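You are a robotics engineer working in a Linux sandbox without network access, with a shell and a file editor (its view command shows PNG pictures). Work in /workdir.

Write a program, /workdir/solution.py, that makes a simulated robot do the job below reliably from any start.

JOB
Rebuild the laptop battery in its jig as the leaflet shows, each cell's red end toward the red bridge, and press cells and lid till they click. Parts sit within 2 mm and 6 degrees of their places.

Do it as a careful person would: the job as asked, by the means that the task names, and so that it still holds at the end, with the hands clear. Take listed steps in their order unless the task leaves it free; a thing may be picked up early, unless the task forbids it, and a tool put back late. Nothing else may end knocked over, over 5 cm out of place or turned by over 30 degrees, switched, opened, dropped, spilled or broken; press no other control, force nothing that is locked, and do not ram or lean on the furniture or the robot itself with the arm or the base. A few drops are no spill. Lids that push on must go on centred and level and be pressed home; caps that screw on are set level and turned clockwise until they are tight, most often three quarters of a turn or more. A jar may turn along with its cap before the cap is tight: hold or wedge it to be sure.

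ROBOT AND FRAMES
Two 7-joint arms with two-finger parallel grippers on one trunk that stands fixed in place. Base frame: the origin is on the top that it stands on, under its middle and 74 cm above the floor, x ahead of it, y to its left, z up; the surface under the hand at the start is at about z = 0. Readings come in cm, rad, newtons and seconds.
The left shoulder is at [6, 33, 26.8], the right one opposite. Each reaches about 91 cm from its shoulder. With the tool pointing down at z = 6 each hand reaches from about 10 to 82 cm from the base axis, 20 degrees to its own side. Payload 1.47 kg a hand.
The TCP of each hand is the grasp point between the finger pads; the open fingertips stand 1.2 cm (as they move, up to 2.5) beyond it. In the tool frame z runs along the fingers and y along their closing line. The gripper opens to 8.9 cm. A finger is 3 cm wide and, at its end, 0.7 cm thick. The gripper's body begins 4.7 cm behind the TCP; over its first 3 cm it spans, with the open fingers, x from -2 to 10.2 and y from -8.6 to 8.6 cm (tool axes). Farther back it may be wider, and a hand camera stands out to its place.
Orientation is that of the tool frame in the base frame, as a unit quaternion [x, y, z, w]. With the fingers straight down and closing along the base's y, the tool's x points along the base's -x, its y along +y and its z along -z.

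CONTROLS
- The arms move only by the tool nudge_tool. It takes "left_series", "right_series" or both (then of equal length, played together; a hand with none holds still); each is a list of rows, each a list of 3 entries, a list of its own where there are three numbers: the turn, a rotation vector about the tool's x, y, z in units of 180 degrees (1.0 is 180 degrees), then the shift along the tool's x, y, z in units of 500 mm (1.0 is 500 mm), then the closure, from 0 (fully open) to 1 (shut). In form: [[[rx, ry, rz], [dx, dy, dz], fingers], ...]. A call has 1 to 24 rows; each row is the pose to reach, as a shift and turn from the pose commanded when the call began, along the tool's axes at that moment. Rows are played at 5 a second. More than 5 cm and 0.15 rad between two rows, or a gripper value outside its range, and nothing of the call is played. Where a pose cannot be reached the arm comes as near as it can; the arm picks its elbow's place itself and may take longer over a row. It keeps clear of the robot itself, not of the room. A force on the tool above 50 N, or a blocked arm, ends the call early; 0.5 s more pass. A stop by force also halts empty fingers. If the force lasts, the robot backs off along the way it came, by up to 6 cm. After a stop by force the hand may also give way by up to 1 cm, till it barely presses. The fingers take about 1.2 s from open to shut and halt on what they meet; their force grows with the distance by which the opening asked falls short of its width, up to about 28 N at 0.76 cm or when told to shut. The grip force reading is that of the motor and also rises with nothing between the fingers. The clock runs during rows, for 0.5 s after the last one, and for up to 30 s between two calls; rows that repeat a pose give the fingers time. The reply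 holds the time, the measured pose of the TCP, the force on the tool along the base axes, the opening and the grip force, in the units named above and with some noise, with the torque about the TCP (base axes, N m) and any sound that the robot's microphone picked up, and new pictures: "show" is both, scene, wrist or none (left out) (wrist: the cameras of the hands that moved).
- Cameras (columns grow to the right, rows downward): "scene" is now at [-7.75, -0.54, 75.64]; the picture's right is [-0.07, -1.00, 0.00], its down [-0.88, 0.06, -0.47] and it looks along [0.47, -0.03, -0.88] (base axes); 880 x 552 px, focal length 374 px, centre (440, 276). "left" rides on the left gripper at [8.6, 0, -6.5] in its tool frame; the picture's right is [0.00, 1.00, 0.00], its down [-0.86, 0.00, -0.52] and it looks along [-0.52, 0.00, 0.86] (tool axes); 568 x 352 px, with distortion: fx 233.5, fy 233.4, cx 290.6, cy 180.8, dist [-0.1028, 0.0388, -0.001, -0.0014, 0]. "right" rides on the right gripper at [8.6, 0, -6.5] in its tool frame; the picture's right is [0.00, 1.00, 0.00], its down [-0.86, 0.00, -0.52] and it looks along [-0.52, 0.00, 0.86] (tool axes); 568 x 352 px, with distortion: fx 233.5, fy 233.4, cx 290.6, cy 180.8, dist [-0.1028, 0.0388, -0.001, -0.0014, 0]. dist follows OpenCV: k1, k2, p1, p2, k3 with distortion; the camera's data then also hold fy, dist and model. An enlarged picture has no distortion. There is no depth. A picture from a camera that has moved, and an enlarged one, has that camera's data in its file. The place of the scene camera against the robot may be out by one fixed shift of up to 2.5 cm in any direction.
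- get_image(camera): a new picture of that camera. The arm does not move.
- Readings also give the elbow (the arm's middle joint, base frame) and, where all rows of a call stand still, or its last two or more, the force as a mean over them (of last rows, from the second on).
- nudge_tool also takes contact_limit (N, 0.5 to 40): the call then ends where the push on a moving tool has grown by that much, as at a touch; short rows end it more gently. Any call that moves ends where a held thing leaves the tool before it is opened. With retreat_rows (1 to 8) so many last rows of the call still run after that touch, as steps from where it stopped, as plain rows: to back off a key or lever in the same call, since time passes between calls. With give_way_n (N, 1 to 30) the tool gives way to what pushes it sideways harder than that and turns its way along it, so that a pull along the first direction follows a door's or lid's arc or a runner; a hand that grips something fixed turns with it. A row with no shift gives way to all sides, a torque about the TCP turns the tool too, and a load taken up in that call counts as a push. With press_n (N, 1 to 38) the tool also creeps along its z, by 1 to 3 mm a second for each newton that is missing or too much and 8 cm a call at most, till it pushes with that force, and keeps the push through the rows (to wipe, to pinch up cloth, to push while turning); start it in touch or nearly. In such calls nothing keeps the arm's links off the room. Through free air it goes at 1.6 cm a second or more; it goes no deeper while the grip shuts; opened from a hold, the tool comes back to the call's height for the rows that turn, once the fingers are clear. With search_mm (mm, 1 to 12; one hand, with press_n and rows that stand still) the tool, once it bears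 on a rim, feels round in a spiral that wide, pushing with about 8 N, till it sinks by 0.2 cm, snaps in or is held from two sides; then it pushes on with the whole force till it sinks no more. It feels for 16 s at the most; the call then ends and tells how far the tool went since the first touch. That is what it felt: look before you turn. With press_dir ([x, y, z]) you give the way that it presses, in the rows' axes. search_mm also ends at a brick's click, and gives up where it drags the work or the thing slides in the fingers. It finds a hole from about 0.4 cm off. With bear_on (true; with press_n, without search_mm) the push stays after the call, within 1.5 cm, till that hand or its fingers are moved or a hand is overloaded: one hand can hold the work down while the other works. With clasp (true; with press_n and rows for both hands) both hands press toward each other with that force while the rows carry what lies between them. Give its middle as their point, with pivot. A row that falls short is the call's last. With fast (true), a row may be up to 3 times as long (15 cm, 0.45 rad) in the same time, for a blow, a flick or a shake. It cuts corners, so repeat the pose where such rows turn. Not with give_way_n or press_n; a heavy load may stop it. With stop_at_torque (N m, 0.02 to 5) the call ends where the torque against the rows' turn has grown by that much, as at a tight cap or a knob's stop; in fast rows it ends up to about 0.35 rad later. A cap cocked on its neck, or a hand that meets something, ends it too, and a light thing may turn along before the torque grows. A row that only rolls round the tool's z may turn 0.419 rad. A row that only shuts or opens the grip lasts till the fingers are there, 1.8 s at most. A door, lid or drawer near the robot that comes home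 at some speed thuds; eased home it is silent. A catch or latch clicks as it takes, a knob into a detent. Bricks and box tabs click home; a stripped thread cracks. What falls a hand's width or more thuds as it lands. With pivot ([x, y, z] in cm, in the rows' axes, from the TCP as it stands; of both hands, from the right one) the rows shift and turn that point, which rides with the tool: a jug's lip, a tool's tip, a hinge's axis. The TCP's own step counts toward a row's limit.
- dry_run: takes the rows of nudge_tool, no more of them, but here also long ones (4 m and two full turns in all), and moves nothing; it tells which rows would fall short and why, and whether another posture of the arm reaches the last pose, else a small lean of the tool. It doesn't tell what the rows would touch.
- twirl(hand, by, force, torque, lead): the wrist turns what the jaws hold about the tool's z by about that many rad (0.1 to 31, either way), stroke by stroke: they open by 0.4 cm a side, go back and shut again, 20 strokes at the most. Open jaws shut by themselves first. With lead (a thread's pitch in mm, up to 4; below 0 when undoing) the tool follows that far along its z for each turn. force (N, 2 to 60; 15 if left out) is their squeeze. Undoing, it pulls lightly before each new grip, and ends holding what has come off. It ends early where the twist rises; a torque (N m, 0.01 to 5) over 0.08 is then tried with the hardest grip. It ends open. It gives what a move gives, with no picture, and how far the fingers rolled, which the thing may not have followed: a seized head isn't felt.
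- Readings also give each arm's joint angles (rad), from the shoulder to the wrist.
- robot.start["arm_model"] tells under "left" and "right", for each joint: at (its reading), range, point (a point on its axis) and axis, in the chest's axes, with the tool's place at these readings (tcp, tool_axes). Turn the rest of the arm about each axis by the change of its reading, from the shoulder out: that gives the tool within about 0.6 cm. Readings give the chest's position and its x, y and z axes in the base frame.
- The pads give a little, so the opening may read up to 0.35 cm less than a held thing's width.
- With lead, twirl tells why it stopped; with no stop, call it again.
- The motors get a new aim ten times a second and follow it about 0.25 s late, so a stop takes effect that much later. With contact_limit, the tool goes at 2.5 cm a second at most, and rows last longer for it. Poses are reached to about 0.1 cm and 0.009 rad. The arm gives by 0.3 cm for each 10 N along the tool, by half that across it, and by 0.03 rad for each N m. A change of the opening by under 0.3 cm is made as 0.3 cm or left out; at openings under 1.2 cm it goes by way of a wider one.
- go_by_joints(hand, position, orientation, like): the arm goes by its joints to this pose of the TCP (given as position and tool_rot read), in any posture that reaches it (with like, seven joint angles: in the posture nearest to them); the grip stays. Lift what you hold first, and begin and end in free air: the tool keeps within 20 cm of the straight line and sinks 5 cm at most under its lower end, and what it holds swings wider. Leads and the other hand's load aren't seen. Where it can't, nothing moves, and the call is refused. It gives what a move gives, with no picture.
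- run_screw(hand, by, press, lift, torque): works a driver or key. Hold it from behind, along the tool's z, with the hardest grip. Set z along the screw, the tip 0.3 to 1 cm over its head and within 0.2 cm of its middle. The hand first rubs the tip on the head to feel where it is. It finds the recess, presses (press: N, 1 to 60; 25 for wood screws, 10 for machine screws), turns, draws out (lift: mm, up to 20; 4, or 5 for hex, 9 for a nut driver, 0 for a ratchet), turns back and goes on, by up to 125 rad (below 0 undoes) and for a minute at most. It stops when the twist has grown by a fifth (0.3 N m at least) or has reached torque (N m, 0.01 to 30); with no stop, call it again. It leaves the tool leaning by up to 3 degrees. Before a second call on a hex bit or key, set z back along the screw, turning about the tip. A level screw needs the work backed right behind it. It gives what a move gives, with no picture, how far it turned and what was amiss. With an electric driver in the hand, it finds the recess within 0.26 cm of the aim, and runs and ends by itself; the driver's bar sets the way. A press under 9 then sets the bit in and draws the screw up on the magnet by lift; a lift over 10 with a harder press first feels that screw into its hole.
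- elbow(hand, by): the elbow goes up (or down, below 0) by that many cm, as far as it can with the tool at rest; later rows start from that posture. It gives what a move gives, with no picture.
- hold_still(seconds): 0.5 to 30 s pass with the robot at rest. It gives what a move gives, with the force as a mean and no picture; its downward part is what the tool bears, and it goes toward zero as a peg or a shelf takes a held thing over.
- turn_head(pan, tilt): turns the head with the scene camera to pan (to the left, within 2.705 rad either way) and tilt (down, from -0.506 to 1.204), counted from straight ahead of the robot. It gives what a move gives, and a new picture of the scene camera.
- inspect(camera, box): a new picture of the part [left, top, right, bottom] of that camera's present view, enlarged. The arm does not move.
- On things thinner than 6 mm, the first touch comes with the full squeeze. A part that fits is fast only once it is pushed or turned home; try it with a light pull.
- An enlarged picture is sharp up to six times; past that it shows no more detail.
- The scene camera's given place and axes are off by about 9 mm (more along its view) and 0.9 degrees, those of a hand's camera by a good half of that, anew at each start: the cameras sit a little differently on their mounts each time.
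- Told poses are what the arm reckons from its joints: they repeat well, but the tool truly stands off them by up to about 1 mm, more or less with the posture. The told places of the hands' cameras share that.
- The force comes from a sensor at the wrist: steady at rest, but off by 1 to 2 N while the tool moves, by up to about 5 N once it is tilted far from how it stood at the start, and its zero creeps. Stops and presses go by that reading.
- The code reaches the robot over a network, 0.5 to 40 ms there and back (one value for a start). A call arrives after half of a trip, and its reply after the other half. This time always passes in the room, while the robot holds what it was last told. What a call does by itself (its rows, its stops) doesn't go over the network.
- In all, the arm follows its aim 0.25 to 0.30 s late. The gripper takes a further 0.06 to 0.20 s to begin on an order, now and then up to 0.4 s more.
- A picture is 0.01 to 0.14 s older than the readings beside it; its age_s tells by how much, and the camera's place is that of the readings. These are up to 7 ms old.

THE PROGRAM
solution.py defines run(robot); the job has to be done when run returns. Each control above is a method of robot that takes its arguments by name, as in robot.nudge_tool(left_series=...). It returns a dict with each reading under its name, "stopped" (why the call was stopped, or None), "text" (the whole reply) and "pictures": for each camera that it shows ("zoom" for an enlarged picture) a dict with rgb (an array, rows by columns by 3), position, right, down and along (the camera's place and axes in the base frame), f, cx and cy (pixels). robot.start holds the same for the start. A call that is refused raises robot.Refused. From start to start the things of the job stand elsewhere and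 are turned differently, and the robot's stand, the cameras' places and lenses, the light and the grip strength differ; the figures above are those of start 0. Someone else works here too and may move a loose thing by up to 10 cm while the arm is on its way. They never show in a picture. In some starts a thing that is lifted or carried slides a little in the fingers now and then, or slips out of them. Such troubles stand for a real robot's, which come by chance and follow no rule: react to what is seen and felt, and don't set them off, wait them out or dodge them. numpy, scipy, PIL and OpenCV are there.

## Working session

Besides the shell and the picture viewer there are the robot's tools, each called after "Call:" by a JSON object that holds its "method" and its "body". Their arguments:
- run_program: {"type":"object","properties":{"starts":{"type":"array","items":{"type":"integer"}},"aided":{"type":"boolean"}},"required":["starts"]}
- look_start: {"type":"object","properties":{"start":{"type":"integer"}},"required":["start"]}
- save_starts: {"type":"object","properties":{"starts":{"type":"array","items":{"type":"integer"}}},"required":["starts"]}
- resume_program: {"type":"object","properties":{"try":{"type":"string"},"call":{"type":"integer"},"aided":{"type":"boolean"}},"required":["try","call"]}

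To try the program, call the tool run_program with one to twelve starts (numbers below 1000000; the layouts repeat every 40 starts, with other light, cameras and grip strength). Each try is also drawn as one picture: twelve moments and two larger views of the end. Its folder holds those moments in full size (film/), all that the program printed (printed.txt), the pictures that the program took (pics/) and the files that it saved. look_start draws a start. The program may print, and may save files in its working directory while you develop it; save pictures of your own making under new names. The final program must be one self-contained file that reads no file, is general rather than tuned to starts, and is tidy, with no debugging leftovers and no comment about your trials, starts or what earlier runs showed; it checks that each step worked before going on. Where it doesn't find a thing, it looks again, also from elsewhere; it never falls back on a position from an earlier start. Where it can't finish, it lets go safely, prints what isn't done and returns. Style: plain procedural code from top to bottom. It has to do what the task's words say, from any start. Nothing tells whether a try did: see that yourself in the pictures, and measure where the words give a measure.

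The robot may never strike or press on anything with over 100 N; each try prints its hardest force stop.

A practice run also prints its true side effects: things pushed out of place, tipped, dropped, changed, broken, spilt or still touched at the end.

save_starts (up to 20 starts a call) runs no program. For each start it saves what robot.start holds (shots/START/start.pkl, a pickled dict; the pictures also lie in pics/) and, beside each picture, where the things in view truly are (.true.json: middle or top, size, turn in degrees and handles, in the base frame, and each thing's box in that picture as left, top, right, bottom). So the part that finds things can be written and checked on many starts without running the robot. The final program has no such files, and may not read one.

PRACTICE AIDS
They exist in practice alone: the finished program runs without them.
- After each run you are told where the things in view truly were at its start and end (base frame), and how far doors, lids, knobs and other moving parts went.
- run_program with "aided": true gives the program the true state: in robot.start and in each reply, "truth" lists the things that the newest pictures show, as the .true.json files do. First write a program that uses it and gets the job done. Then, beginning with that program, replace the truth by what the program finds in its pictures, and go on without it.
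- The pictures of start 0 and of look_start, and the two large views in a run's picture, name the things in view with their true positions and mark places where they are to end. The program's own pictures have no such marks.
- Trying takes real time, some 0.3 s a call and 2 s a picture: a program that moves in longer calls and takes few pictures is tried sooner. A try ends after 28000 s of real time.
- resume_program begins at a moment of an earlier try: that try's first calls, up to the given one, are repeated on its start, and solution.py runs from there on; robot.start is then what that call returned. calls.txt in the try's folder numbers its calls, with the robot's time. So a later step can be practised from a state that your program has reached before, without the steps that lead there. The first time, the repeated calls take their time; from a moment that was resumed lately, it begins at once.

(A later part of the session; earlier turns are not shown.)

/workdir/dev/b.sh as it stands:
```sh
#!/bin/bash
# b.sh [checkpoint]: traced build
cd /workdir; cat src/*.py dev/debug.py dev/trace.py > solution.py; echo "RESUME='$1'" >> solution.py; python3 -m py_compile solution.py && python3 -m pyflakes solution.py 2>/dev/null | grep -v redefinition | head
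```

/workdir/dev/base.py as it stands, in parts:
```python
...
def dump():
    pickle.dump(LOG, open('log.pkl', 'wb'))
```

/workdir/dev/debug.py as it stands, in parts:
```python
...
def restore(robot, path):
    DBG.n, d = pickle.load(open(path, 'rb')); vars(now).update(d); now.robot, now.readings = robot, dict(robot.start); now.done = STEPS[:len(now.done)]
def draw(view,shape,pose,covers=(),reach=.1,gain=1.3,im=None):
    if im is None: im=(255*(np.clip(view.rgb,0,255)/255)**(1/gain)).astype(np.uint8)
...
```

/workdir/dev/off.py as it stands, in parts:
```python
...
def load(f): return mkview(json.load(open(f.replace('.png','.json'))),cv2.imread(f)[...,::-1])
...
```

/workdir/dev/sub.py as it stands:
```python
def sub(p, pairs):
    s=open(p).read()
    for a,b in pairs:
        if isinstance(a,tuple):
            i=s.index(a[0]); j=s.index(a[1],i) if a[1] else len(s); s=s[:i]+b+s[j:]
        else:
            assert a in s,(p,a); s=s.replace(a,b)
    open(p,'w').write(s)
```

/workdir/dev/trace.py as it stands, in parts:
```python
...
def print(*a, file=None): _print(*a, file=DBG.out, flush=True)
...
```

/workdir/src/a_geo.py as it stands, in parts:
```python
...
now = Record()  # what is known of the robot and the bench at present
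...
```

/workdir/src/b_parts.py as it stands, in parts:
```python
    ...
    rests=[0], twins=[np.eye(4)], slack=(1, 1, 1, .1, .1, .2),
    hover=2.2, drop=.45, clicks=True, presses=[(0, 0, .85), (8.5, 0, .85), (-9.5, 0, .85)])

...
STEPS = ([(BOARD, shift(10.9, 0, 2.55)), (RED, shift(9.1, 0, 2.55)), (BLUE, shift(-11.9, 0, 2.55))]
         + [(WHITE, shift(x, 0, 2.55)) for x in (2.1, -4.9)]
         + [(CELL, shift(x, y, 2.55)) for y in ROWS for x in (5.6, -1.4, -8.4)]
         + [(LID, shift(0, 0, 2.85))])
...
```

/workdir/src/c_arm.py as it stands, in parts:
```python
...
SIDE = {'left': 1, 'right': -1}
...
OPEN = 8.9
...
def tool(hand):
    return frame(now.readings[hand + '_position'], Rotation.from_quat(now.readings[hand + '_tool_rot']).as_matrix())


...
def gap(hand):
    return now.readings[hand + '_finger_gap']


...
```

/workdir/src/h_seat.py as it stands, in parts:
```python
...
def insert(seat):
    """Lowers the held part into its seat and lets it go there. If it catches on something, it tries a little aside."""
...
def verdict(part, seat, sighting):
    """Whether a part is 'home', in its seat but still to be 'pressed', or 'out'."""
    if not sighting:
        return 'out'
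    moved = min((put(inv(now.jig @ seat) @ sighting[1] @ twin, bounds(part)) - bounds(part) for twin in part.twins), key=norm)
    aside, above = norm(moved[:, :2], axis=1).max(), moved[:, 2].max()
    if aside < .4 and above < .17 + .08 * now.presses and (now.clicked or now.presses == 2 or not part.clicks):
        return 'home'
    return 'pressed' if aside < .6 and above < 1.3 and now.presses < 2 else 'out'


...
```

```bash
cd /workdir; cat dev/trace.py
```

```text
LIMIT, MAXT, DBG.troubles, DBG.out = 1500, 12, [], open('trace.txt', 'w')
_print = print
def print(*a, file=None): _print(*a, file=DBG.out, flush=True)
def wrap(name, after=None, before=None):
    f = globals()[name]
    def g(*a, **k):
        if before: before(*a, **k)
        t = time.process_time()
        r = f(*a, **k)
        if after: after(r, *a, **k)
        if time.process_time() - t > 8 and name not in ('fit_part', 'get_bearings', 'pick_up', 'insert'): say(name, 'cpu', round(time.process_time() - t, 1))
        return r
    g.__name__ = name
    globals()[name] = g
def say(*a): print(f'#{DBG.n} t={now.readings.get("clock", 0):.0f}', *a)
def r2(x): return np.round(x, 2)
_fit = fit
def fit(views, shape, guess, slack, *a, **k):
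    r = _fit(views, shape, guess, slack, *a, **k)
    DBG.fits.append((views, shape, r[0], r[1], k.get('covers', a[1] if len(a) > 1 else ()))); del DBG.fits[:-40]
    return r
def showlast(tag, i=-1):
    v, sh, p, s, c = DBG.fits[i]; show(tag, v, sh, p, c); return round(float(s), 2)
def shares(fs): return [round(float(f[3]), 2) for f in fs]
_call2 = call
def call(control, **a):
    if DBG.n > LIMIT: raise SystemExit('call limit')
    r = _call2(control, **a)
    for line in r['text'].splitlines():
        if line.startswith('heard'): say(line, a.get('press_n', ''))
    if r.get('stopped') and not (a.get('contact_limit') and 'left the tool' not in r['stopped']): say('STOP', control, r['stopped'][:150])
    return r
_Trouble = Trouble
class Trouble(_Trouble):
    def __init__(self, m):
        super().__init__(m); say('TROUBLE', m); DBG.troubles.append(f'{DBG.n}:{m}')
        if len(DBG.troubles) > MAXT: raise SystemExit('too many troubles')
wrap('measure_room', lambda r, *a: say('room', r2([now.wall, now.back, *now.leaflet])))
wrap('calibrate', lambda r, hand: say('cal', hand, r2(six(now.jig)), r2(dif(now.lens[hand].mount, now.mount[hand])), showlast('cal'), r2(now.lens[hand].balance)))
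wrap('get_bearings', lambda r: checkpoint('0'))
wrap('check_jig', lambda r: say('check jig', r2(six(now.jig))))
wrap('survey', lambda r, parts: say('survey', ' '.join(k + ':' + ''.join('(%.0f,%.0f)' % tuple(p[:2]) for p in v) for k, v in now.places.items())))
def _spot(r, view, part):
    if view.covers:
        im = None
        for p, s, _ in r: im = draw(view, loose_shape(part, p), p, im=im)
        if im is None: im = np.clip(view.rgb, 0, 255).astype(np.uint8)
        cv2.imwrite(f'fit_{DBG.n:04d}_spot.jpg', im[..., ::-1]); say('spot', part.name, [round(float(x[1]), 2) for x in r])
        keep('spot', views=[view], part=part.name, r=r)
wrap('spot', _spot)
def _match(r, views, part, place):
    if len(views) > 1:
        show('match', views, loose_shape(part, r[0]), r[0]); say('match', part.name, r2(six(r[0])), r2(r[1])); keep('match', views=views, part=part.name, place=place, pose=r[0])
wrap('match', _match)
wrap('choose_hold', lambda h, hand, part, pose, *a: say('hold', hand, f'cost {h.cost:.1f} {h.faces.use} width {h.faces.width} lean {lean_of(h.target):.0f} bite {r2(bite(h.faces, h.held))} held', r2(six(h.held))))
_refine = refine
def refine(part, pose, views):
    try: return _refine(part, pose, views)
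    finally:
        v, sh, p, s, c = DBG.fits[-2]
        show('close', views, sh, p, c); say('refine', r2(dif(pose, p)), shares(DBG.fits[-2:]))
        keep('close', views=views, part=part.name, pose=p, guess=pose)
wrap('reach_in', lambda r, hand, pose, hold: say('reach', r, r2(dif(hold.held, inv(tool(hand)) @ pose @ hold.twin))))
wrap('grasp', lambda r, hand, *a: say('grasp gap', gap(hand)))
_both = look_from_both
def look_from_both(hand, part, seat):
    try: DBG.views = _both(hand, part, seat); return DBG.views
    finally:
        say('  jig', r2(six(now.jig)), shares(DBG.fits[-2:]), r2(dif(now.jig, DBG.fits[-1][2])))
        for i in (-2, -1): showlast(f'jig{i + 2}', i)
        DBG.fits.clear()
_held = sight_held
def sight_held(seat):
    h = now.holding; h0 = h.held.copy(); DBG.views = None
    try: _held(seat)
    finally:
        if DBG.views:
            show('held', DBG.views, shape_at_jig(h.part), DBG.views[0].tool @ h.held)
            say('  held moved', r2(dif(frame(h0[:3, 3]), frame(h.held[:3, 3]) @ frame(axes=h.held[:3, :3] @ h0[:3, :3].T))), shares(DBG.fits))
            keep('held', views=DBG.views, part=h.part.name, held0=h0, held=h.held, jig=now.jig, seat=seat)
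_seated = sight_seated
def sight_seated(part, seat):
    r, DBG.views = None, None
    try: r = _seated(part, seat); return r
    finally:
        if DBG.views:
            p = r[1] if r else now.jig @ seat
            show('mis', DBG.views, shape_at_jig(part), p, covers(now.jig))
            say('  seated', r2(dif(now.jig @ seat, p)), shares(DBG.fits), verdict(part, seat, r)); keep('mis', views=DBG.views, part=part.name, jig=now.jig, seat=seat)
wrap('let_go', None, lambda: say('  let go at', r2(six(inv(now.jig) @ tool(now.holding.hand) @ now.holding.held))))
wrap('press', None, lambda *a: say('  press'))
wrap('hand_over', None, lambda *a: say('hand over'))
wrap('put_down', None, lambda *a: say('put down'))
wrap('do_step', None, lambda part, seat: (checkpoint(f'{len(now.done)}_{DBG.n}'), say('STEP', len(now.done), part.name)))
_run = run
def run(robot):
    try:
        if RESUME:
            globals().update(begin=lambda robot: restore(robot, RESUME), get_bearings=lambda: None)
        _run(robot)
    except BaseException: _print(traceback.format_exc()[-700:])
    say('END'); _print('done', len(now.done), 'calls', DBG.n, '; '.join(DBG.troubles)[:500])
```

```bash
cd /workdir; python - <<'E'
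import sys; sys.path.insert(0,'dev')
from sub import sub
sub('src/b_parts.py',[("hover=2.2, drop=.45,","hover=2.2, drop=.4,")])
sub('src/h_seat.py',[("return 'pressed' if aside < .6 and above < 1.3 and now.presses < 2 else 'out'","return 'pressed' if aside < .6 and moved[:, 2].mean() < .7 * part.drop and now.presses < 2 else 'out'")])
sub('dev/debug.py',[("now.done = STEPS[:len(now.done)]","now.done = STEPS[:len(now.done)]\n    vars(now).setdefault('blocks', []); now.aimed = {h: tool(h) for h in SIDE}; now.closure = {h: float(np.clip(1 - gap(h) / OPEN, 0, 1)) for h in SIDE}")])
E
python - <<'E'
import pickle,sys
sys.path.insert(0,'/workdir')
n,d=pickle.load(open('/workdir/runs/018_start78/cp_1_70.pkl','rb'))
print(n,d.keys(),d['places'])
d['places']['red bridge']=[]
pickle.dump((91,d),open('/workdir/dev/cp78.pkl','wb'))
E
dev/b.sh /workdir/dev/cp78.pkl; sed -n 85,93p runs/018_start78/calls.txt | cut -c1-200
```

```text
70 dict_keys(['done', 'places', 'holding', 'clicked', 'jigs', 'setbacks', 'closure', 'aimed', 'load', 'head', 'lens', 'mount', 'wall', 'back', 'leaflet', 'watching', 'jig', 'fitter', 'presses']) {'board': [], 'red bridge': [array([ 39.87312637, -27.10185569,   1.5       ])], 'blue bridge': [array([ 25.10142736, -26.89811233,   1.5       ])], 'white bridge': [array([ 29.9482261 , -26.93569544,   1.5       ]), array([ 34.79890421, -27.01913581,   1.5       ]), array([ 49.82615402, -23.42390722,   1.5       ]), array([ 40.22799614, -65.95752048,   1.5       ])], 'cell': [array([30.50658002, 40.99244869,  1.5       ]), array([50.96248577, 25.43769013,  1.5       ]), array([48.15413814, 11.25350079,  1.5       ]), array([41.48319332, 26.14636779,  1.5       ]), array([18.48442854, 20.80909477,  1.5       ]), array([33.28939947, 10.34953691,  1.5       ])], 'lid':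 [array([ 36.02492457, -36.8262981 ,   1.5       ]), array([22.88818503,  0.89023585,  1.5       ])]}
85 114.5 s nudge_tool
86 115.4 s nudge_tool
87 116.9 s go_by_joints
88 118.3 s nudge_tool
89 119.7 s go_by_joints
90 121.2 s go_by_joints
91 121.2 s inspect
92 122.7 s go_by_joints
93 124.2 s go_by_joints
```

Call:
{"method": "resume_program", "body": {"try": "018_start78", "call": 91}}

```text
start 78: the program ran to its end; ended at 887 s after 504 calls; force stops 0; side effects: none; picture: runs/020_start78/film.png
truly, at the start (base frame, cm): protection board middle [48.6, -22.7, 2.0], turned -81.0 degrees; blue contact bridge middle [25.0, -27.0, 1.6], turned 0.0 degrees; white contact bridge middle [29.8, -27.0, 1.6], turned 0.0 degrees; white contact bridge middle [34.6, -27.0, 1.6], turned 0.0 degrees; red contact bridge middle [39.4, -27.0, 1.6], turned 0.0 degrees; round cell middle [29.4, 40.3, 0.9], turned 159.0 degrees; round cell middle [18.4, 20.9, 0.9], turned 28.0 degrees; round cell middle [46.5, 11.0, 0.9], turned -104.0 degrees; round cell middle [32.6, 10.3, 0.9], turned -11.0 degrees; round cell middle [41.3, 26.3, 2.5], turned -90.0 degrees; round cell middle [49.2, 24.8, 0.9], turned 91.0 degrees; battery lid middle [35.8, -36.7, 1.5], turned 0.0 degrees; pack parts tray middle [35.8, -32.2, 0.8], turned -90.0 degrees; cell tray middle [33.8, 21.8, 1.0], turned -90.0 degrees; battery leaflet middle [63.5, -3.6, 13.3], turned -90.0 degrees; battery shell middle [30.8, -5.2, 2.0], turned -90.0 degrees
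truly, at the end (base frame, cm): protection board middle [30.9, -16.0, 2.6], turned -90.0 degrees; red contact bridge middle [30.9, -14.2, 2.6], turned 90.0 degrees; round cell middle [29.1, 3.3, 2.6], turned -90.0 degrees; round cell middle [32.6, -3.7, 2.6], turned -90.0 degrees; round cell middle [29.1, -3.7, 2.6], turned -90.0 degrees; round cell middle [32.6, 3.3, 2.6], turned -90.0 degrees; round cell middle [32.6, -10.7, 2.6], turned -90.0 degrees; battery lid middle [30.9, -5.1, 3.0], turned -90.0 degrees
solution.py:1343: UserWarning: Gimbal lock detected. Setting third angle to zero since it is not possible to uniquely determine all angles.
  if after: after(r, *a, **k)
done 12 calls 595 255:the cell is not where it was seen; 469:the cell slipped out
```

```bash
cd /workdir; sed -n 1,40p runs/020_start78/trace.txt | cut -c1-190; grep -n -B4 -A14 'not where' runs/020_start78/trace.txt | cut -c1-170 | head -40
```

```text
== checkpoint 1_91 at call 91
#91 t=121 STEP 1 red bridge
#95 t=121 survey board: red bridge:(39,-22) blue bridge:(25,-27) white bridge:(35,-27)(30,-27)(70,-66)(38,-21)(40,-66) cell:(31,41)(50,25)(48,11)(42,26)(18,21)(33,10) lid:(36,-37)(23,1)
#98 t=128 spot red bridge [0.87]
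#100 t=132 match red bridge [ 38.71 -22.09   0.88 -83.89  73.75 -96.78] 0.95
#100 t=132 hold right cost 13.0 free width 1.8 lean 2 bite [2.53 0.77] held [ -1.1   0.    1.9 180.  -75.   90. ]
#103 t=136 refine [-0.06 -0.01  0.08 -0.01 -0.03 -0.  ] [0.89, 1.0]
#106 t=143 reach False [ 0.67  0.21 -0.05 -0.06 -0.07 -0.05]
#107 t=144 hold right cost 16.0 free width 1.8 lean 2 bite [2.41 1.37] held [  1.65   0.     1.9  180.   -75.    90.  ]
#110 t=145 refine [-0.    0.   -0.   -0.01 -0.03 -0.02] [0.88, 1.0]
#113 t=152 reach True [ 0.77  0.22 -0.   -0.03 -0.25 -0.08]
#114 t=153 grasp gap 1.83
#116 t=156 put down
#120 t=164   let go at [  5.4   11.38   0.96 -22.76  73.58 -95.99]
#125 t=171 spot red bridge [0.96]
#127 t=173 match red bridge [ 42.21 -10.63   0.41 156.79  87.37 174.45] 0.91
#127 t=173 hold right cost 7.4 pass width 5.3 lean 3 bite [1.71 0.34] held [ -0.55   0.     2.08   0.   -90.     0.  ]
#130 t=176 refine [ 0.07 -0.02  0.01  0.02 -0.02  0.  ] [0.95, 0.99]
#132 t=182 reach True [ 0.02  0.02 -0.03 -0.15 -0.23 -0.  ]
#133 t=183 grasp gap 5.33
#135 t=186 hand over
#143 t=197 refine [ 0.07 -0.02  0.03  0.03 -0.03 -0.16] [0.65, 0.95]
#145 t=203 reach True [-0.02  0.02 -0.01 -0.15 -0.1   0.18]
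#146 t=204 grasp gap 0.43
#146 t=204   let go at [  -5.25    2.07   17.98 -119.77   30.05    0.32]
#156 t=220   jig [ 30.88  -5.11   0.04 -90.49   0.08   0.12] [0.85, 0.84] [ 0.12  0.07 -0.07 -0.09 -0.18  0.37]
#156 t=220   held moved [ 0.07  0.06  0.02 -0.25  0.38  0.33] [0.86]
#158 t=224   let go at [  9.13  -0.     2.65 179.77  -0.26   0.12]
#162 t=227   jig [ 30.89  -5.1   -0.07 -90.54   0.1    0.14] [0.86, 0.89] [ 0.14  0.06  0.03 -0.07 -0.22  0.37]
#162 t=227   seated [-0.    0.01 -0.02 -0.05  0.1   0.34] [0.86, 0.85, 0.85, 0.85] home
== checkpoint 2_162 at call 162
#162 t=227 STEP 2 blue bridge
#167 t=235 spot blue bridge [0.83]
#169 t=236 match blue bridge [ 24.96 -26.96   1.55  -0.45   0.     0.  ] 0.88
#169 t=236 hold left cost 3.3 fit width 0.4 lean 0 bite [2.77 0.75] held [  0.    -0.     2.31 -90.     0.   180.  ]
#172 t=241 refine [ 0.06  0.   -0.14  0.02  0.   -0.  ] [0.83, 0.64]
#174 t=247 reach True [-0.06 -0.    0.01 -0.06 -0.07  0.04]
#175 t=248 grasp gap 0.4
#185 t=264   jig [ 30.89  -5.21  -0.   -90.32   0.07  -0.05] [0.84, 0.86] [0.01 0.08 0.01 0.04 0.19 0.41]
#185 t=264   held moved [ 0.14 -0.   -0.19  0.13 -0.13 -0.12] [0.88]
71-#246 t=356 STEP 5 cell
72-#250 t=363 spot cell [0.98]
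73-#252 t=366 match cell [ 29.3   40.4    1.05 158.95   0.56   0.02] 0.81
74-#252 t=366 hold left cost 5.9 fit width 1.8 lean 1 bite [2.7 0.6] held [ -1.65   0.     1.9  180.     0.   180.  ]
75:#255 t=370 TROUBLE the cell is not where it was seen
76-#255 t=370 refine [ 0.01  0.   -0.    0.01 -0.   -0.01] [0.52, 0.0]
77:fit_part: the cell is not where it was seen
78-#259 t=374 check jig [ 30.95  -5.11   0.02 -90.06   0.18   0.01]
79-#263 t=380 spot cell [0.98, 0.98]
80-#267 t=386 match cell [49.3  24.87  1.06 91.18  0.45 -0.  ] 0.98
81-#267 t=386 hold left cost 3.2 fit width 1.8 lean 0 bite [2.7 0.6] held [  0.    0.    1.9 180.    0.  180. ]
82-#272 t=393 refine [ 0.01  0.16 -0.29  0.    0.04  0.02] [0.8, 0.82]
83-#274 t=400 reach True [-0.03  0.01  0.02 -0.17  0.01  0.06]
84-#275 t=401 grasp gap 1.8
85-#284 t=417   jig [ 30.95  -5.13   0.01 -90.65  -0.14  -0.03] [0.78, 0.8] [ 0.04 -0.06 -0.03  0.12  0.14  0.63]
86-#284 t=417   held moved [ 0.05  0.02 -0.   -0.   -2.47  0.21] [0.79]
87-#286 t=422   let go at [ 5.68  1.9   3.18  0.01 -0.45 -0.07]
88-#290 t=424   jig [ 30.93  -5.1   -0.07 -90.52   0.01  -0.07] [0.87, 0.96] [ 0.06 -0.04  0.03  0.16 -0.03  0.48]
89-#290 t=424   seated [-0.    0.02 -0.   -0.    1.14 -0.93] [0.66, 0.67, 0.66, 0.48] pressed
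90-#290 t=424   press
91-#294 t=431 heard: snap 8
```

View /workdir/runs/020_start78/film.png

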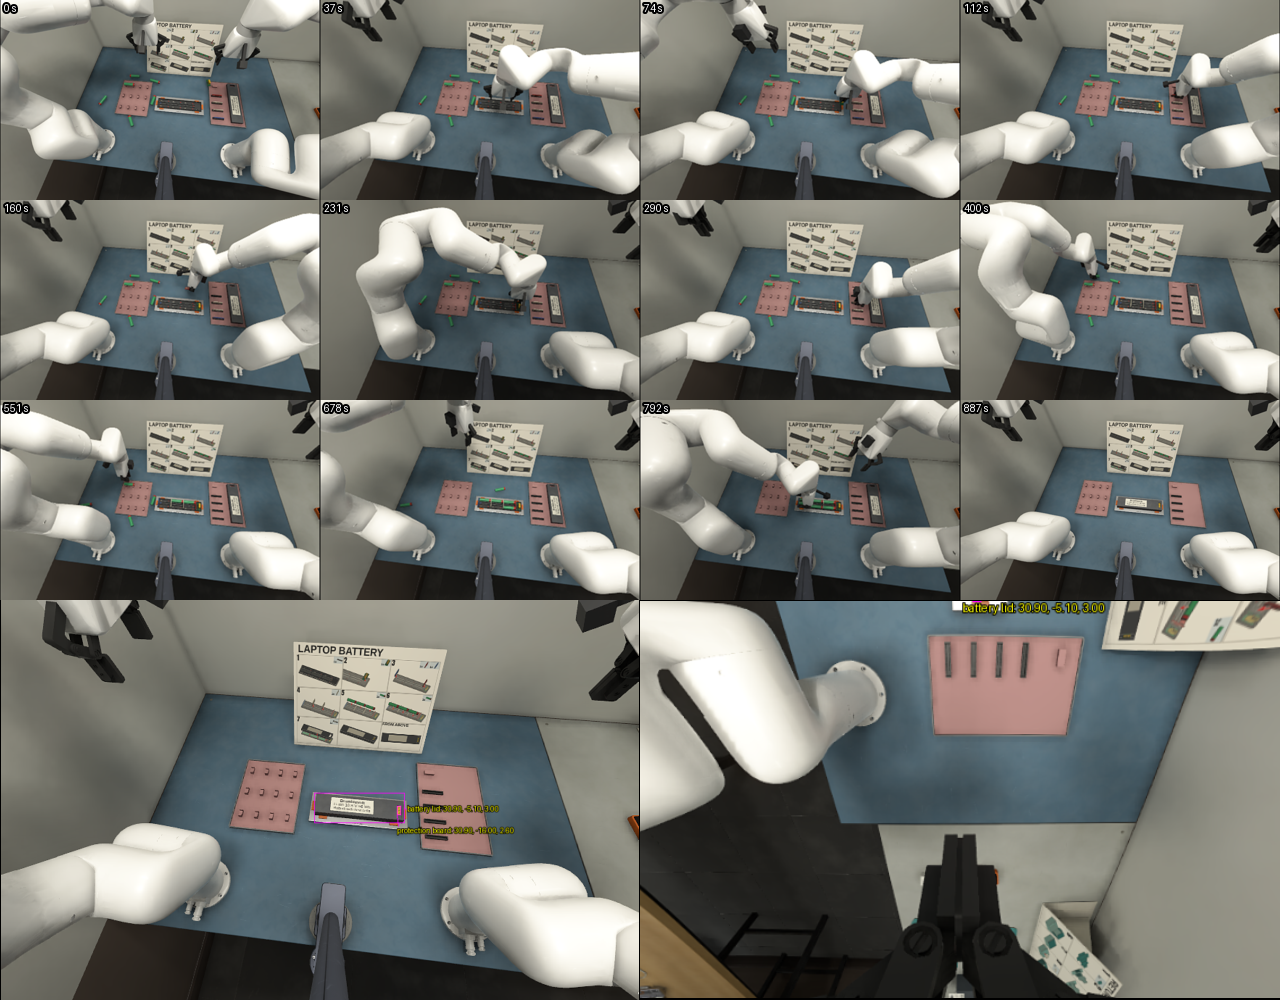

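```bash
cd /workdir; dev/b.sh; tail -1 solution.py
```

```text
RESUME=''
```

Call:
{"method": "run_program", "body": {"starts": [61,63,64,65,66,68,69,70,71,73,74,75]}}

```text
start 61: the program ran to its end; ended at 816 s after 519 calls; force stops 0; side effects: none; picture: runs/021_start61/film.png
truly, at the start (base frame, cm): protection board middle [41.8, -27.5, 2.6], turned -66.0 degrees; blue contact bridge middle [20.0, -27.0, 1.6], turned 0.0 degrees; white contact bridge middle [24.8, -27.0, 1.6], turned 0.0 degrees; white contact bridge middle [29.6, -27.0, 1.6], turned 0.0 degrees; red contact bridge middle [34.4, -27.0, 1.6], turned 0.0 degrees; round cell middle [44.5, 32.0, 0.9], turned 114.0 degrees; round cell middle [8.6, 12.7, 0.9], turned -57.0 degrees; round cell middle [18.1, 26.9, 1.7], turned 63.0 degrees; round cell middle [25.9, 18.4, 1.5], turned -86.0 degrees; round cell middle [36.3, 26.7, 2.5], turned -92.0 degrees; round cell middle [38.2, 16.2, 1.7], turned -35.0 degrees; battery lid middle [30.8, -36.7, 1.5], turned 0.0 degrees; battery leaflet middle [57.6, -11.2, 13.3], turned -91.0 degrees; pack parts tray middle [30.8, -32.2, 0.8], turned -90.0 degrees; cell tray middle [28.6, 22.5, 1.0], turned -92.0 degrees; battery shell middle [25.8, -5.2, 2.0], turned -90.0 degrees
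truly, at the end (base frame, cm): protection board middle [25.8, -16.0, 2.6], turned -90.0 degrees; round cell middle [27.6, -3.7, 2.6], turned -90.0 degrees; round cell middle [27.6, 3.3, 2.6], turned -90.0 degrees; round cell middle [24.1, -3.7, 2.6], turned -90.0 degrees; battery lid middle [25.9, -5.1, 3.0], turned -90.0 degrees
done 12 calls 519 411:the right arm was stopped (right hand): the arm was blocked (hand on the robot's body); the commanded pose is now the measured one

start 63: the program ran to its end; ended at 822 s after 538 calls; force stops 0; side effects: none; picture: runs/021_start63/film.png
truly, at the start (base frame, cm): protection board middle [48.8, -26.1, 1.8], turned -23.0 degrees; blue contact bridge middle [25.0, -27.0, 1.6], turned 0.0 degrees; white contact bridge middle [29.8, -27.0, 1.6], turned 0.0 degrees; white contact bridge middle [34.6, -27.0, 1.6], turned 0.0 degrees; red contact bridge middle [39.4, -27.0, 1.6], turned 0.0 degrees; round cell middle [22.3, 29.5, 1.9], turned -102.0 degrees; round cell middle [14.4, 10.5, 0.9], turned 112.0 degrees; round cell middle [32.3, 30.0, 1.8], turned 34.0 degrees; round cell middle [33.9, 15.9, 2.5], turned 80.0 degrees; round cell middle [42.6, 21.4, 1.7], turned -172.0 degrees; round cell middle [49.4, 27.2, 0.9], turned -153.0 degrees; battery lid middle [35.8, -36.7, 1.5], turned 0.0 degrees; cell tray middle [33.8, 21.8, 1.0], turned -90.0 degrees; battery leaflet middle [62.8, -5.2, 13.3], turned -90.0 degrees; battery shell middle [30.8, -5.2, 2.0], turned -90.0 degrees; pack jig middle [30.8, -5.2, 1.0], turned -90.0 degrees
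truly, at the end (base frame, cm): protection board middle [30.8, -16.1, 2.6], turned -90.0 degrees; red contact bridge middle [30.8, -14.3, 2.6], turned 90.0 degrees; round cell middle [29.1, -3.7, 2.6], turned -91.0 degrees; round cell middle [29.1, -10.7, 2.6], turned -90.0 degrees; round cell middle [32.6, -10.7, 2.6], turned -90.0 degrees; round cell middle [32.6, 3.3, 2.6], turned -90.0 degrees; battery lid middle [30.9, -5.1, 3.0], turned -90.0 degrees
done 12 calls 538 340:the cell is not where it was seen

start 64: the program ran to its end; ended at 973 s after 630 calls; force stops 0; side effects: none; picture: runs/021_start64/film.png
truly, at the start (base frame, cm): protection board middle [43.2, -35.0, 1.8], turned 130.0 degrees; blue contact bridge middle [20.0, -32.0, 1.6], turned 0.0 degrees; white contact bridge middle [24.8, -32.0, 1.6], turned 0.0 degrees; white contact bridge middle [29.6, -32.0, 1.6], turned 0.0 degrees; red contact bridge middle [34.4, -32.0, 1.6], turned 0.0 degrees; round cell middle [31.0, 25.0, 1.5], turned -7.0 degrees; round cell middle [16.0, 23.5, 0.9], turned 84.0 degrees; round cell middle [18.1, 9.9, 1.8], turned -84.0 degrees; round cell middle [25.8, 9.5, 1.8], turned 77.0 degrees; round cell middle [40.0, 19.1, 1.8], turned -7.0 degrees; round cell middle [37.6, 8.0, 1.8], turned -97.0 degrees; battery lid middle [30.8, -41.7, 1.5], turned 0.0 degrees; cell tray middle [29.0, 16.7, 1.0], turned -96.0 degrees; pack parts tray middle [30.8, -37.2, 0.8], turned -90.0 degrees; battery leaflet middle [58.4, -9.9, 13.3], turned -90.0 degrees; battery shell middle [25.8, -10.2, 2.0], turned -90.0 degrees
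truly, at the end (base frame, cm): protection board middle [25.7, -21.1, 2.6], turned -90.0 degrees; blue contact bridge middle [25.8, 1.7, 2.6], turned -89.0 degrees; white contact bridge middle [25.8, -12.3, 2.6], turned 90.0 degrees; white contact bridge middle [25.8, -5.3, 2.6], turned 91.0 degrees; red contact bridge middle [25.8, -19.3, 2.6], turned 90.0 degrees; round cell middle [27.5, -1.8, 2.6], turned -90.0 degrees; round cell middle [24.0, -15.8, 2.6], turned -90.0 degrees; round cell middle [1.8, 7.7, 0.9], turned -85.0 degrees; round cell middle [27.5, -15.8, 2.6], turned -90.0 degrees; round cell middle [24.0, -8.8, 2.6], turned -90.0 degrees; round cell middle [27.5, -8.8, 2.6], turned -90.0 degrees; battery lid middle [30.8, -41.7, 1.5], turned 0.0 degrees; cell tray middle [29.0, 16.7, 1.0], turned -96.0 degrees; battery shell middle [25.7, -10.2, 2.0], turned -90.0 degrees; pack jig middle [25.8, -10.2, 1.0], turned -90.0 degrees
hand, pose, views)
    ~~~~~~~^^^^^^^^^^^^^^^^^^^^^^^^^
  File "solution.py", line 1021, in pick_up
    pose = close_in(hand, part, pose, views, hold)
  File "solution.py", line 989, in close_in
    travel(hand, hold.target @ shift(0, 0, -6.5), like=hold.posture)
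    ~~~~~~^^^^^^^^^^^^^^^^^^^^^^^^^^^^^^^^^^^^^^^^^^^^^^^^^^^^^^^^^^
  File "solution.py", line 331, in travel
    raise Trouble(f'the {hand} arm has no clear way')
          ~~~~~~~^^^^^^^^^^^^^^^^^^^^^^^^^^^^^^^^^^^^
  File "solution.py", line 1370, in __init__
    if len(DBG.troubles) > MAXT: raise SystemExit('too many troubles')
                                 ^^^^^^^^^^^^^^^^^^^^^^^^^^^^^^^^^^^^^
SystemExit: too many troubles

done 10 calls 628 202:the cell slipped out; 223:the left arm was stopped (left hand): the held thing left the tool; the commanded pose is now the measured one; 223:the cell slipped out; 507:the left hand has no good way to take the cell; 516:the right hand has no good way to take the cell; 532:the left arm has no clear way; 550:the left arm has no clear way; 563:the left arm has no clear way; 576:the left arm has no clear way; 589:the left arm has no clear way; 602:the left arm has no clear way; 615:the left arm

start 65: the program ran to its end; ended at 1508 s after 1468 calls; force stops 0; side effects: none; picture: runs/021_start65/film.png
truly, at the start (base frame, cm): protection board middle [45.7, -30.0, 2.1], turned -29.0 degrees; blue contact bridge middle [25.0, -27.0, 1.6], turned 0.0 degrees; white contact bridge middle [29.8, -27.0, 1.6], turned 0.0 degrees; white contact bridge middle [34.6, -27.0, 1.6], turned 0.0 degrees; red contact bridge middle [39.4, -27.0, 1.6], turned 0.0 degrees; round cell middle [24.9, 22.7, 1.7], turned -35.0 degrees; round cell middle [11.9, 14.8, 0.9], turned 81.0 degrees; round cell middle [40.7, 36.5, 0.9], turned 119.0 degrees; round cell middle [30.2, 16.7, 1.5], turned 83.0 degrees; round cell middle [47.6, 21.7, 0.9], turned 100.0 degrees; round cell middle [41.3, 17.3, 2.5],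 turned 90.0 degrees; battery lid middle [35.8, -36.7, 1.5], turned 0.0 degrees; cell tray middle [33.8, 21.8, 1.0], turned -90.0 degrees; pack parts tray middle [35.8, -32.2, 0.8], turned -90.0 degrees; battery shell middle [30.8, -5.2, 2.0], turned -90.0 degrees; pack jig middle [30.8, -5.2, 1.0], turned -90.0 degrees
truly, at the end (base frame, cm): protection board middle [45.7, -30.0, 2.1], turned -29.0 degrees; blue contact bridge middle [25.0, -27.0, 1.6], turned 0.0 degrees; white contact bridge middle [29.8, -27.0, 1.6], turned 0.0 degrees; white contact bridge middle [34.6, -27.0, 1.6], turned 0.0 degrees; red contact bridge middle [39.4, -27.0, 1.6], turned 0.0 degrees; round cell middle [24.9, 22.7, 1.7], turned -35.0 degrees; round cell middle [11.9, 14.8, 0.9], turned 81.0 degrees; round cell middle [40.7, 36.5, 0.9], turned 119.0 degrees; round cell middle [30.2, 16.7, 1.5], turned 83.0 degrees; round cell middle [47.6, 21.7, 0.9], turned 100.0 degrees; round cell middle [41.3, 17.3, 2.5], turned 90.0 degrees; battery lid middle [35.8, -36.7, 1.5], turned 0.0 degrees
done 0 calls 1468 132:the board is not where it was seen; 297:no board is to be seen; 443:no board is to be seen; 589:no board is to be seen; 735:no board is to be seen; 881:no board is to be seen; 1027:no board is to be seen; 1173:no board is to be seen; 1319:no board is to be seen; 1465:no board is to be seen

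start 66: the program ran to its end; ended at 764 s after 507 calls; force stops 0; side effects: none; picture: runs/021_start66/film.png
truly, at the start (base frame, cm): protection board middle [44.9, -35.2, 1.6], turned 94.0 degrees; blue contact bridge middle [24.9, -32.2, 1.6], turned -1.0 degrees; white contact bridge middle [29.7, -32.3, 1.6], turned -1.0 degrees; white contact bridge middle [34.5, -32.3, 1.6], turned -1.0 degrees; red contact bridge middle [39.3, -32.4, 1.6], turned -1.0 degrees; round cell middle [38.2, 28.0, 0.9], turned -7.0 degrees; round cell middle [30.2, 21.7, 1.5], turned -93.0 degrees; round cell middle [14.9, 18.1, 0.9], turned -58.0 degrees; round cell middle [16.6, 9.1, 0.9], turned -47.0 degrees; round cell middle [37.7, 19.4, 1.5], turned 56.0 degrees; round cell middle [48.1, 20.7, 0.9], turned 97.0 degrees; battery lid middle [35.5, -42.1, 1.5], turned -1.0 degrees; cell tray middle [33.8, 16.8, 1.0], turned -90.0 degrees; battery leaflet middle [61.8, -10.4, 13.3], turned -90.0 degrees; battery shell middle [30.8, -10.2, 2.0], turned -90.0 degrees; pack parts tray middle [35.6, -37.6, 0.8], turned -91.0 degrees
truly, at the end (base frame, cm): protection board middle [30.8, -21.1, 2.6], turned -90.0 degrees; round cell middle [29.1, -8.8, 2.6], turned -90.0 degrees; round cell middle [29.1, -1.8, 2.6], turned -90.0 degrees; round cell middle [29.1, -15.8, 2.6], turned -90.0 degrees; battery lid middle [30.9, -10.2, 3.0], turned -90.0 degrees
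done 12 calls 507 457:the lid is not where it was seen

start 68: the program ran to its end; ended at 984 s after 664 calls; force stops 0; side effects: none; picture: runs/021_start68/film.png
truly, at the start (base frame, cm): protection board middle [43.5, -22.7, 1.8], turned -28.0 degrees; blue contact bridge middle [20.0, -22.0, 1.6], turned 0.0 degrees; white contact bridge middle [24.8, -22.0, 1.6], turned 0.0 degrees; white contact bridge middle [29.6, -22.0, 1.6], turned 0.0 degrees; red contact bridge middle [34.4, -22.0, 1.6], turned 0.0 degrees; round cell middle [23.3, 18.5, 1.5], turned 179.0 degrees; round cell middle [14.1, 26.9, 0.9], turned -94.0 degrees; round cell middle [26.5, 25.0, 1.5], turned 106.0 degrees; round cell middle [13.4, 17.9, 0.9], turned 53.0 degrees; round cell middle [44.8, 17.0, 0.9], turned 51.0 degrees; round cell middle [37.8, 32.1, 2.1], turned 61.0 degrees; battery lid middle [30.8, -31.7, 1.5], turned 0.0 degrees; pack parts tray middle [30.8, -27.2, 0.8], turned -90.0 degrees; battery leaflet middle [57.3, 1.1, 13.3], turned -89.0 degrees; cell tray middle [28.8, 26.8, 1.0], turned -90.0 degrees; battery shell middle [25.8, -0.2, 2.0], turned -90.0 degrees
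truly, at the end (base frame, cm): protection board middle [25.7, -11.1, 2.6], turned -90.0 degrees; blue contact bridge middle [25.8, 11.7, 2.6], turned 91.0 degrees; white contact bridge middle [25.8, -2.3, 2.6], turned 89.0 degrees; white contact bridge middle [25.8, 4.7, 2.6], turned 89.0 degrees; red contact bridge middle [25.8, -9.3, 2.6], turned 90.0 degrees; round cell middle [24.0, -5.8, 2.6], turned -90.0 degrees; round cell middle [14.1, 26.9, 0.9], turned -94.0 degrees; round cell middle [27.5, -5.8, 2.6], turned -90.0 degrees; round cell middle [27.6, 8.2, 2.6], turned -89.0 degrees; round cell middle [24.0, 1.2, 2.6], turned -90.0 degrees; round cell middle [27.5, 1.2, 2.6], turned -90.0 degrees; battery lid middle [30.8, -31.7, 1.5], turned 0.0 degrees
done 10 calls 620 286:the right arm has no clear way; 425:the right arm has no clear way; 445:the right arm has no clear way; 477:the right arm has no clear way; 497:the right arm has no clear way; 517:the right arm has no clear way; 537:the right arm has no clear way; 557:the right arm has no clear way; 577:the right arm has no clear way; 597:the right arm has no clear way; 617:the right arm has no clear way

start 69: the program ran to its end; ended at 1061 s after 693 calls; force stops 0; side effects: none; picture: runs/021_start69/film.png
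truly, at the start (base frame, cm): protection board middle [46.2, -28.7, 2.3], turned 41.0 degrees; blue contact bridge middle [25.0, -25.4, 1.6], turned -4.0 degrees; white contact bridge middle [29.8, -25.8, 1.6], turned -4.0 degrees; white contact bridge middle [34.6, -26.2, 1.6], turned -4.0 degrees; red contact bridge middle [39.4, -26.5, 1.6], turned -4.0 degrees; round cell middle [32.1, 13.7, 1.8], turned 110.0 degrees; round cell middle [29.1, 25.0, 1.5], turned 66.0 degrees; round cell middle [32.5, 30.1, 1.5], turned -1.0 degrees; round cell middle [36.4, 9.3, 0.9], turned 133.0 degrees; round cell middle [39.7, 22.5, 1.5], turned -3.0 degrees; round cell middle [48.2, 26.6, 1.5], turned 178.0 degrees; battery lid middle [35.1, -35.9, 1.5], turned -4.0 degrees; pack parts tray middle [35.4, -31.4, 0.8], turned -94.0 degrees; battery leaflet middle [62.3, -13.8, 13.3], turned -90.0 degrees; cell tray middle [33.8, 21.8, 1.0], turned -90.0 degrees; battery shell middle [30.8, -5.2, 2.0], turned -90.0 degrees
truly, at the end (base frame, cm): protection board middle [30.8, -16.0, 2.6], turned -90.0 degrees; blue contact bridge middle [30.9, 6.8, 2.6], turned 89.0 degrees; white contact bridge middle [30.9, -0.2, 2.6], turned 90.0 degrees; white contact bridge middle [30.9, -7.3, 2.6], turned 89.0 degrees; red contact bridge middle [30.8, -14.3, 2.6], turned 90.0 degrees; round cell middle [32.6, -10.8, 2.6], turned -90.0 degrees; round cell middle [29.1, -10.8, 2.6], turned -90.0 degrees; round cell middle [32.6, 3.2, 2.6], turned -90.0 degrees; round cell middle [29.1, 3.2, 2.6], turned -90.0 degrees; round cell middle [29.1, -3.8, 2.6], turned -90.0 degrees; round cell middle [32.6, -3.8, 2.6], turned -90.0 degrees; battery lid middle [30.9, -5.2, 3.0], turned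 -90.0 degrees
done 12 calls 693 54:the right arm was stopped (right hand): the held thing left the tool; the commanded pose is now the measured one; 54:the board slipped out; 81:the right arm has no clear way; 116:the right arm has no clear way; 148:the right arm has no clear way; 180:the right arm has no clear way

start 70: the program ran to its end; ended at 809 s after 539 calls; force stops 0; side effects: none; picture: runs/021_start70/film.png
truly, at the start (base frame, cm): protection board middle [44.5, -14.1, 2.1], turned -45.0 degrees; blue contact bridge middle [25.8, -15.3, 1.6], turned 1.0 degrees; white contact bridge middle [30.6, -15.2, 1.6], turned 1.0 degrees; white contact bridge middle [35.4, -15.2, 1.6], turned 1.0 degrees; red contact bridge middle [40.2, -15.1, 1.6], turned 1.0 degrees; round cell middle [23.0, 38.9, 1.8], turned -41.0 degrees; round cell middle [37.0, 20.2, 0.9], turned -10.0 degrees; round cell middle [31.0, 37.9, 1.5], turned 122.0 degrees; round cell middle [41.5, 42.7, 1.6], turned 75.0 degrees; round cell middle [50.8, 30.2, 0.9], turned -99.0 degrees; round cell middle [47.1, 22.6, 0.9], turned -102.0 degrees; battery lid middle [36.7, -24.9, 1.5], turned 1.0 degrees; pack parts tray middle [36.6, -20.4, 0.8], turned -89.0 degrees; battery shell middle [30.8, 4.8, 2.0], turned -90.0 degrees; pack jig middle [30.8, 4.8, 1.0], turned -90.0 degrees; battery leaflet middle [62.6, 15.0, 13.3], turned -87.0 degrees
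truly, at the end (base frame, cm): protection board middle [30.9, -6.0, 2.6], turned -90.0 degrees; white contact bridge middle [30.9, 9.8, 2.6], turned 90.0 degrees; white contact bridge middle [30.9, 2.7, 2.6], turned 89.0 degrees; red contact bridge middle [30.9, -4.3, 2.6], turned 90.0 degrees; round cell middle [29.1, 13.3, 2.6], turned -90.0 degrees; round cell middle [32.6, -0.7, 2.6], turned -90.0 degrees; round cell middle [29.1, -0.7, 2.6], turned -90.0 degrees; round cell middle [29.1, 6.3, 2.6], turned -90.0 degrees; round cell middle [32.6, 13.3, 2.6], turned -90.0 degrees; battery lid middle [30.9, 4.9, 3.0], turned -90.0 degrees
done 12 calls 539

start 71: the program ran to its end; ended at 712 s after 477 calls; force stops 0; side effects: none; picture: runs/021_start71/film.png
truly, at the start (base frame, cm): protection board middle [46.5, -27.3, 2.6], turned -5.0 degrees; blue contact bridge middle [25.3, -25.9, 1.6], turned -5.0 degrees; white contact bridge middle [30.1, -26.3, 1.6], turned -5.0 degrees; white contact bridge middle [34.8, -26.8, 1.6], turned -5.0 degrees; red contact bridge middle [39.6, -27.2, 1.6], turned -5.0 degrees; round cell middle [21.4, 27.1, 1.9], turned 32.0 degrees; round cell middle [28.9, 29.3, 1.8], turned -90.0 degrees; round cell middle [18.7, 13.2, 0.9], turned 119.0 degrees; round cell middle [54.2, 28.8, 0.9], turned -103.0 degrees; round cell middle [35.1, 16.3, 1.5], turned -23.0 degrees; round cell middle [36.7, 26.5, 1.5], turned 80.0 degrees; battery lid middle [35.1, -36.5, 1.5], turned -5.0 degrees; pack parts tray middle [35.5, -32.1, 0.8], turned -95.0 degrees; battery shell middle [30.8, -5.2, 2.0], turned -90.0 degrees; pack jig middle [30.8, -5.2, 1.0], turned -90.0 degrees; battery leaflet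 middle [61.6, 4.6, 13.3], turned -89.0 degrees
truly, at the end (base frame, cm): protection board middle [30.8, -16.1, 2.6], turned -90.0 degrees; blue contact bridge middle [30.9, 6.7, 2.6], turned -91.0 degrees; white contact bridge middle [30.9, -7.3, 2.6], turned 90.0 degrees; white contact bridge middle [30.9, -0.3, 2.6], turned 91.0 degrees; red contact bridge middle [30.9, -14.3, 2.6], turned 89.0 degrees; round cell middle [32.6, -3.8, 2.6], turned -90.0 degrees; round cell middle [32.6, 3.2, 2.6], turned -90.0 degrees; round cell middle [29.1, 3.2, 2.6], turned -90.0 degrees; round cell middle [29.1, -10.8, 2.6], turned -90.0 degrees; round cell middle [29.1, -3.8, 2.6], turned -90.0 degrees; battery lid middle [30.9, -5.2, 3.0], turned -90.0 degrees
done 12 calls 477

start 73: the program ran to its end; ended at 814 s after 536 calls; force stops 2, the hardest at 50 N; side effects: none; picture: runs/021_start73/film.png
truly, at the start (base frame, cm): protection board middle [43.6, -28.5, 2.1], turned 90.0 degrees; blue contact bridge middle [25.0, -27.0, 1.6], turned 0.0 degrees; white contact bridge middle [29.8, -27.0, 1.6], turned 0.0 degrees; white contact bridge middle [34.6, -27.0, 1.6], turned 0.0 degrees; red contact bridge middle [39.4, -27.0, 1.6], turned 0.0 degrees; round cell middle [23.4, 29.6, 1.8], turned 13.0 degrees; round cell middle [24.0, 14.8, 1.7], turned 106.0 degrees; round cell middle [35.2, 30.0, 1.7], turned -28.0 degrees; round cell middle [36.6, 9.2, 0.9], turned -43.0 degrees; round cell middle [37.9, 19.9, 1.5], turned 71.0 degrees; round cell middle [49.2, 21.5, 0.9], turned 56.0 degrees; battery lid middle [35.8, -36.7, 1.5], turned 0.0 degrees; pack parts tray middle [35.8, -32.2, 0.8], turned -90.0 degrees; battery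 shell middle [30.8, -5.2, 2.0], turned -90.0 degrees; battery leaflet middle [62.3, -4.7, 13.3], turned -88.0 degrees; pack jig middle [30.8, -5.2, 1.0], turned -90.0 degrees
truly, at the end (base frame, cm): protection board middle [30.8, -16.1, 2.6], turned -90.0 degrees; blue contact bridge middle [30.9, 6.8, 2.6], turned 90.0 degrees; white contact bridge middle [30.9, -7.2, 2.6], turned 90.0 degrees; white contact bridge middle [30.9, -0.2, 2.6], turned 89.0 degrees; red contact bridge middle [30.8, -14.3, 2.6], turned 90.0 degrees; round cell middle [32.6, -3.7, 2.6], turned -90.0 degrees; round cell middle [32.6, -10.7, 2.6], turned -90.0 degrees; round cell middle [29.1, -10.7, 2.6], turned -90.0 degrees; round cell middle [29.1, 3.3, 2.6], turned -90.0 degrees; round cell middle [32.6, 3.3, 2.6], turned -90.0 degrees; round cell middle [29.1, -3.7, 2.6], turned -90.0 degrees; battery lid middle [30.9, -5.1, 3.0], turned -90.0 degrees
done 12 calls 536

start 74: the program ran to its end; ended at 711 s after 466 calls; force stops 0; side effects: none; picture: runs/021_start74/film.png
truly, at the start (base frame, cm): protection board middle [46.9, -24.6, 2.6], turned 1.0 degrees; blue contact bridge middle [25.6, -25.4, 1.6], turned 1.0 degrees; white contact bridge middle [30.4, -25.4, 1.6], turned 1.0 degrees; white contact bridge middle [35.2, -25.3, 1.6], turned 1.0 degrees; red contact bridge middle [40.0, -25.3, 1.6], turned 1.0 degrees; round cell middle [20.1, 20.9, 1.5], turned 6.0 degrees; round cell middle [19.6, 26.4, 1.5], turned -161.0 degrees; round cell middle [38.2, 35.5, 0.9], turned 120.0 degrees; round cell middle [25.0, 13.2, 1.9], turned -19.0 degrees; round cell middle [35.9, 19.0, 1.5], turned -93.0 degrees; round cell middle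 [46.4, 13.1, 1.7], turned 6.0 degrees; battery lid middle [36.4, -35.0, 1.5], turned 1.0 degrees; battery leaflet middle [62.8, -5.2, 13.3], turned -90.0 degrees; pack parts tray middle [36.4, -30.5, 0.8], turned -89.0 degrees; battery shell middle [30.8, -5.2, 2.0], turned -90.0 degrees; cell tray middle [33.8, 21.8, 1.0], turned -90.0 degrees
truly, at the end (base frame, cm): protection board middle [30.8, -16.1, 2.6], turned -90.0 degrees; blue contact bridge middle [30.8, 6.7, 2.6], turned -91.0 degrees; white contact bridge middle [30.9, -7.3, 2.6], turned 90.0 degrees; white contact bridge middle [30.9, -0.3, 2.6], turned 90.0 degrees; red contact bridge middle [30.9, -14.3, 2.6], turned 90.0 degrees; round cell middle [32.6, -3.8, 2.6], turned -90.0 degrees; round cell middle [29.1, 3.2, 2.6], turned -90.0 degrees; round cell middle [29.1, -3.8, 2.6], turned -90.0 degrees; round cell middle [29.1, -10.8, 2.6], turned -90.0 degrees; battery lid middle [30.9, -5.2, 3.0], turned -90.0 degrees
done 12 calls 466

start 75: the program ran to its end; ended at 766 s after 500 calls; force stops 0; side effects: none; picture: runs/021_start75/film.png
truly, at the start (base frame, cm): protection board middle [48.6, -19.3, 2.2], turned 44.0 degrees; blue contact bridge middle [24.9, -20.3, 1.6], turned -3.0 degrees; white contact bridge middle [29.7, -20.5, 1.6], turned -3.0 degrees; white contact bridge middle [34.5, -20.8, 1.6], turned -3.0 degrees; red contact bridge middle [39.3, -21.0, 1.6], turned -3.0 degrees; round cell middle [29.2, 29.5, 1.5], turned 58.0 degrees; round cell middle [17.4, 14.5, 0.9], turned 150.0 degrees; round cell middle [19.8, 31.3, 1.5], turned -14.0 degrees; round cell middle [36.9, 36.3, 1.8], turned -97.0 degrees; round cell middle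 [44.6, 32.5, 1.7], turned -64.0 degrees; round cell middle [39.3, 24.4, 1.5], turned -84.0 degrees; battery lid middle [35.2, -30.5, 1.5], turned -3.0 degrees; cell tray middle [34.4, 28.0, 1.0], turned -85.0 degrees; pack parts tray middle [35.4, -26.0, 0.8], turned -93.0 degrees; battery leaflet middle [63.3, 6.0, 13.3], turned -91.0 degrees; battery shell middle [30.8, -0.2, 2.0], turned -90.0 degrees
truly, at the end (base frame, cm): protection board middle [30.8, -11.1, 2.6], turned -90.0 degrees; red contact bridge middle [30.9, -9.3, 2.6], turned 90.0 degrees; round cell middle [29.1, 1.3, 2.6], turned -90.0 degrees; round cell middle [29.1, -5.7, 2.6], turned -90.0 degrees; round cell middle [32.6, 1.3, 2.6], turned -90.0 degrees; round cell middle [29.1, 8.3, 2.6], turned -90.0 degrees; battery lid middle [30.9, -0.1, 3.0], turned -90.0 degrees
done 12 calls 500 343:the cell is not where it was seen
```

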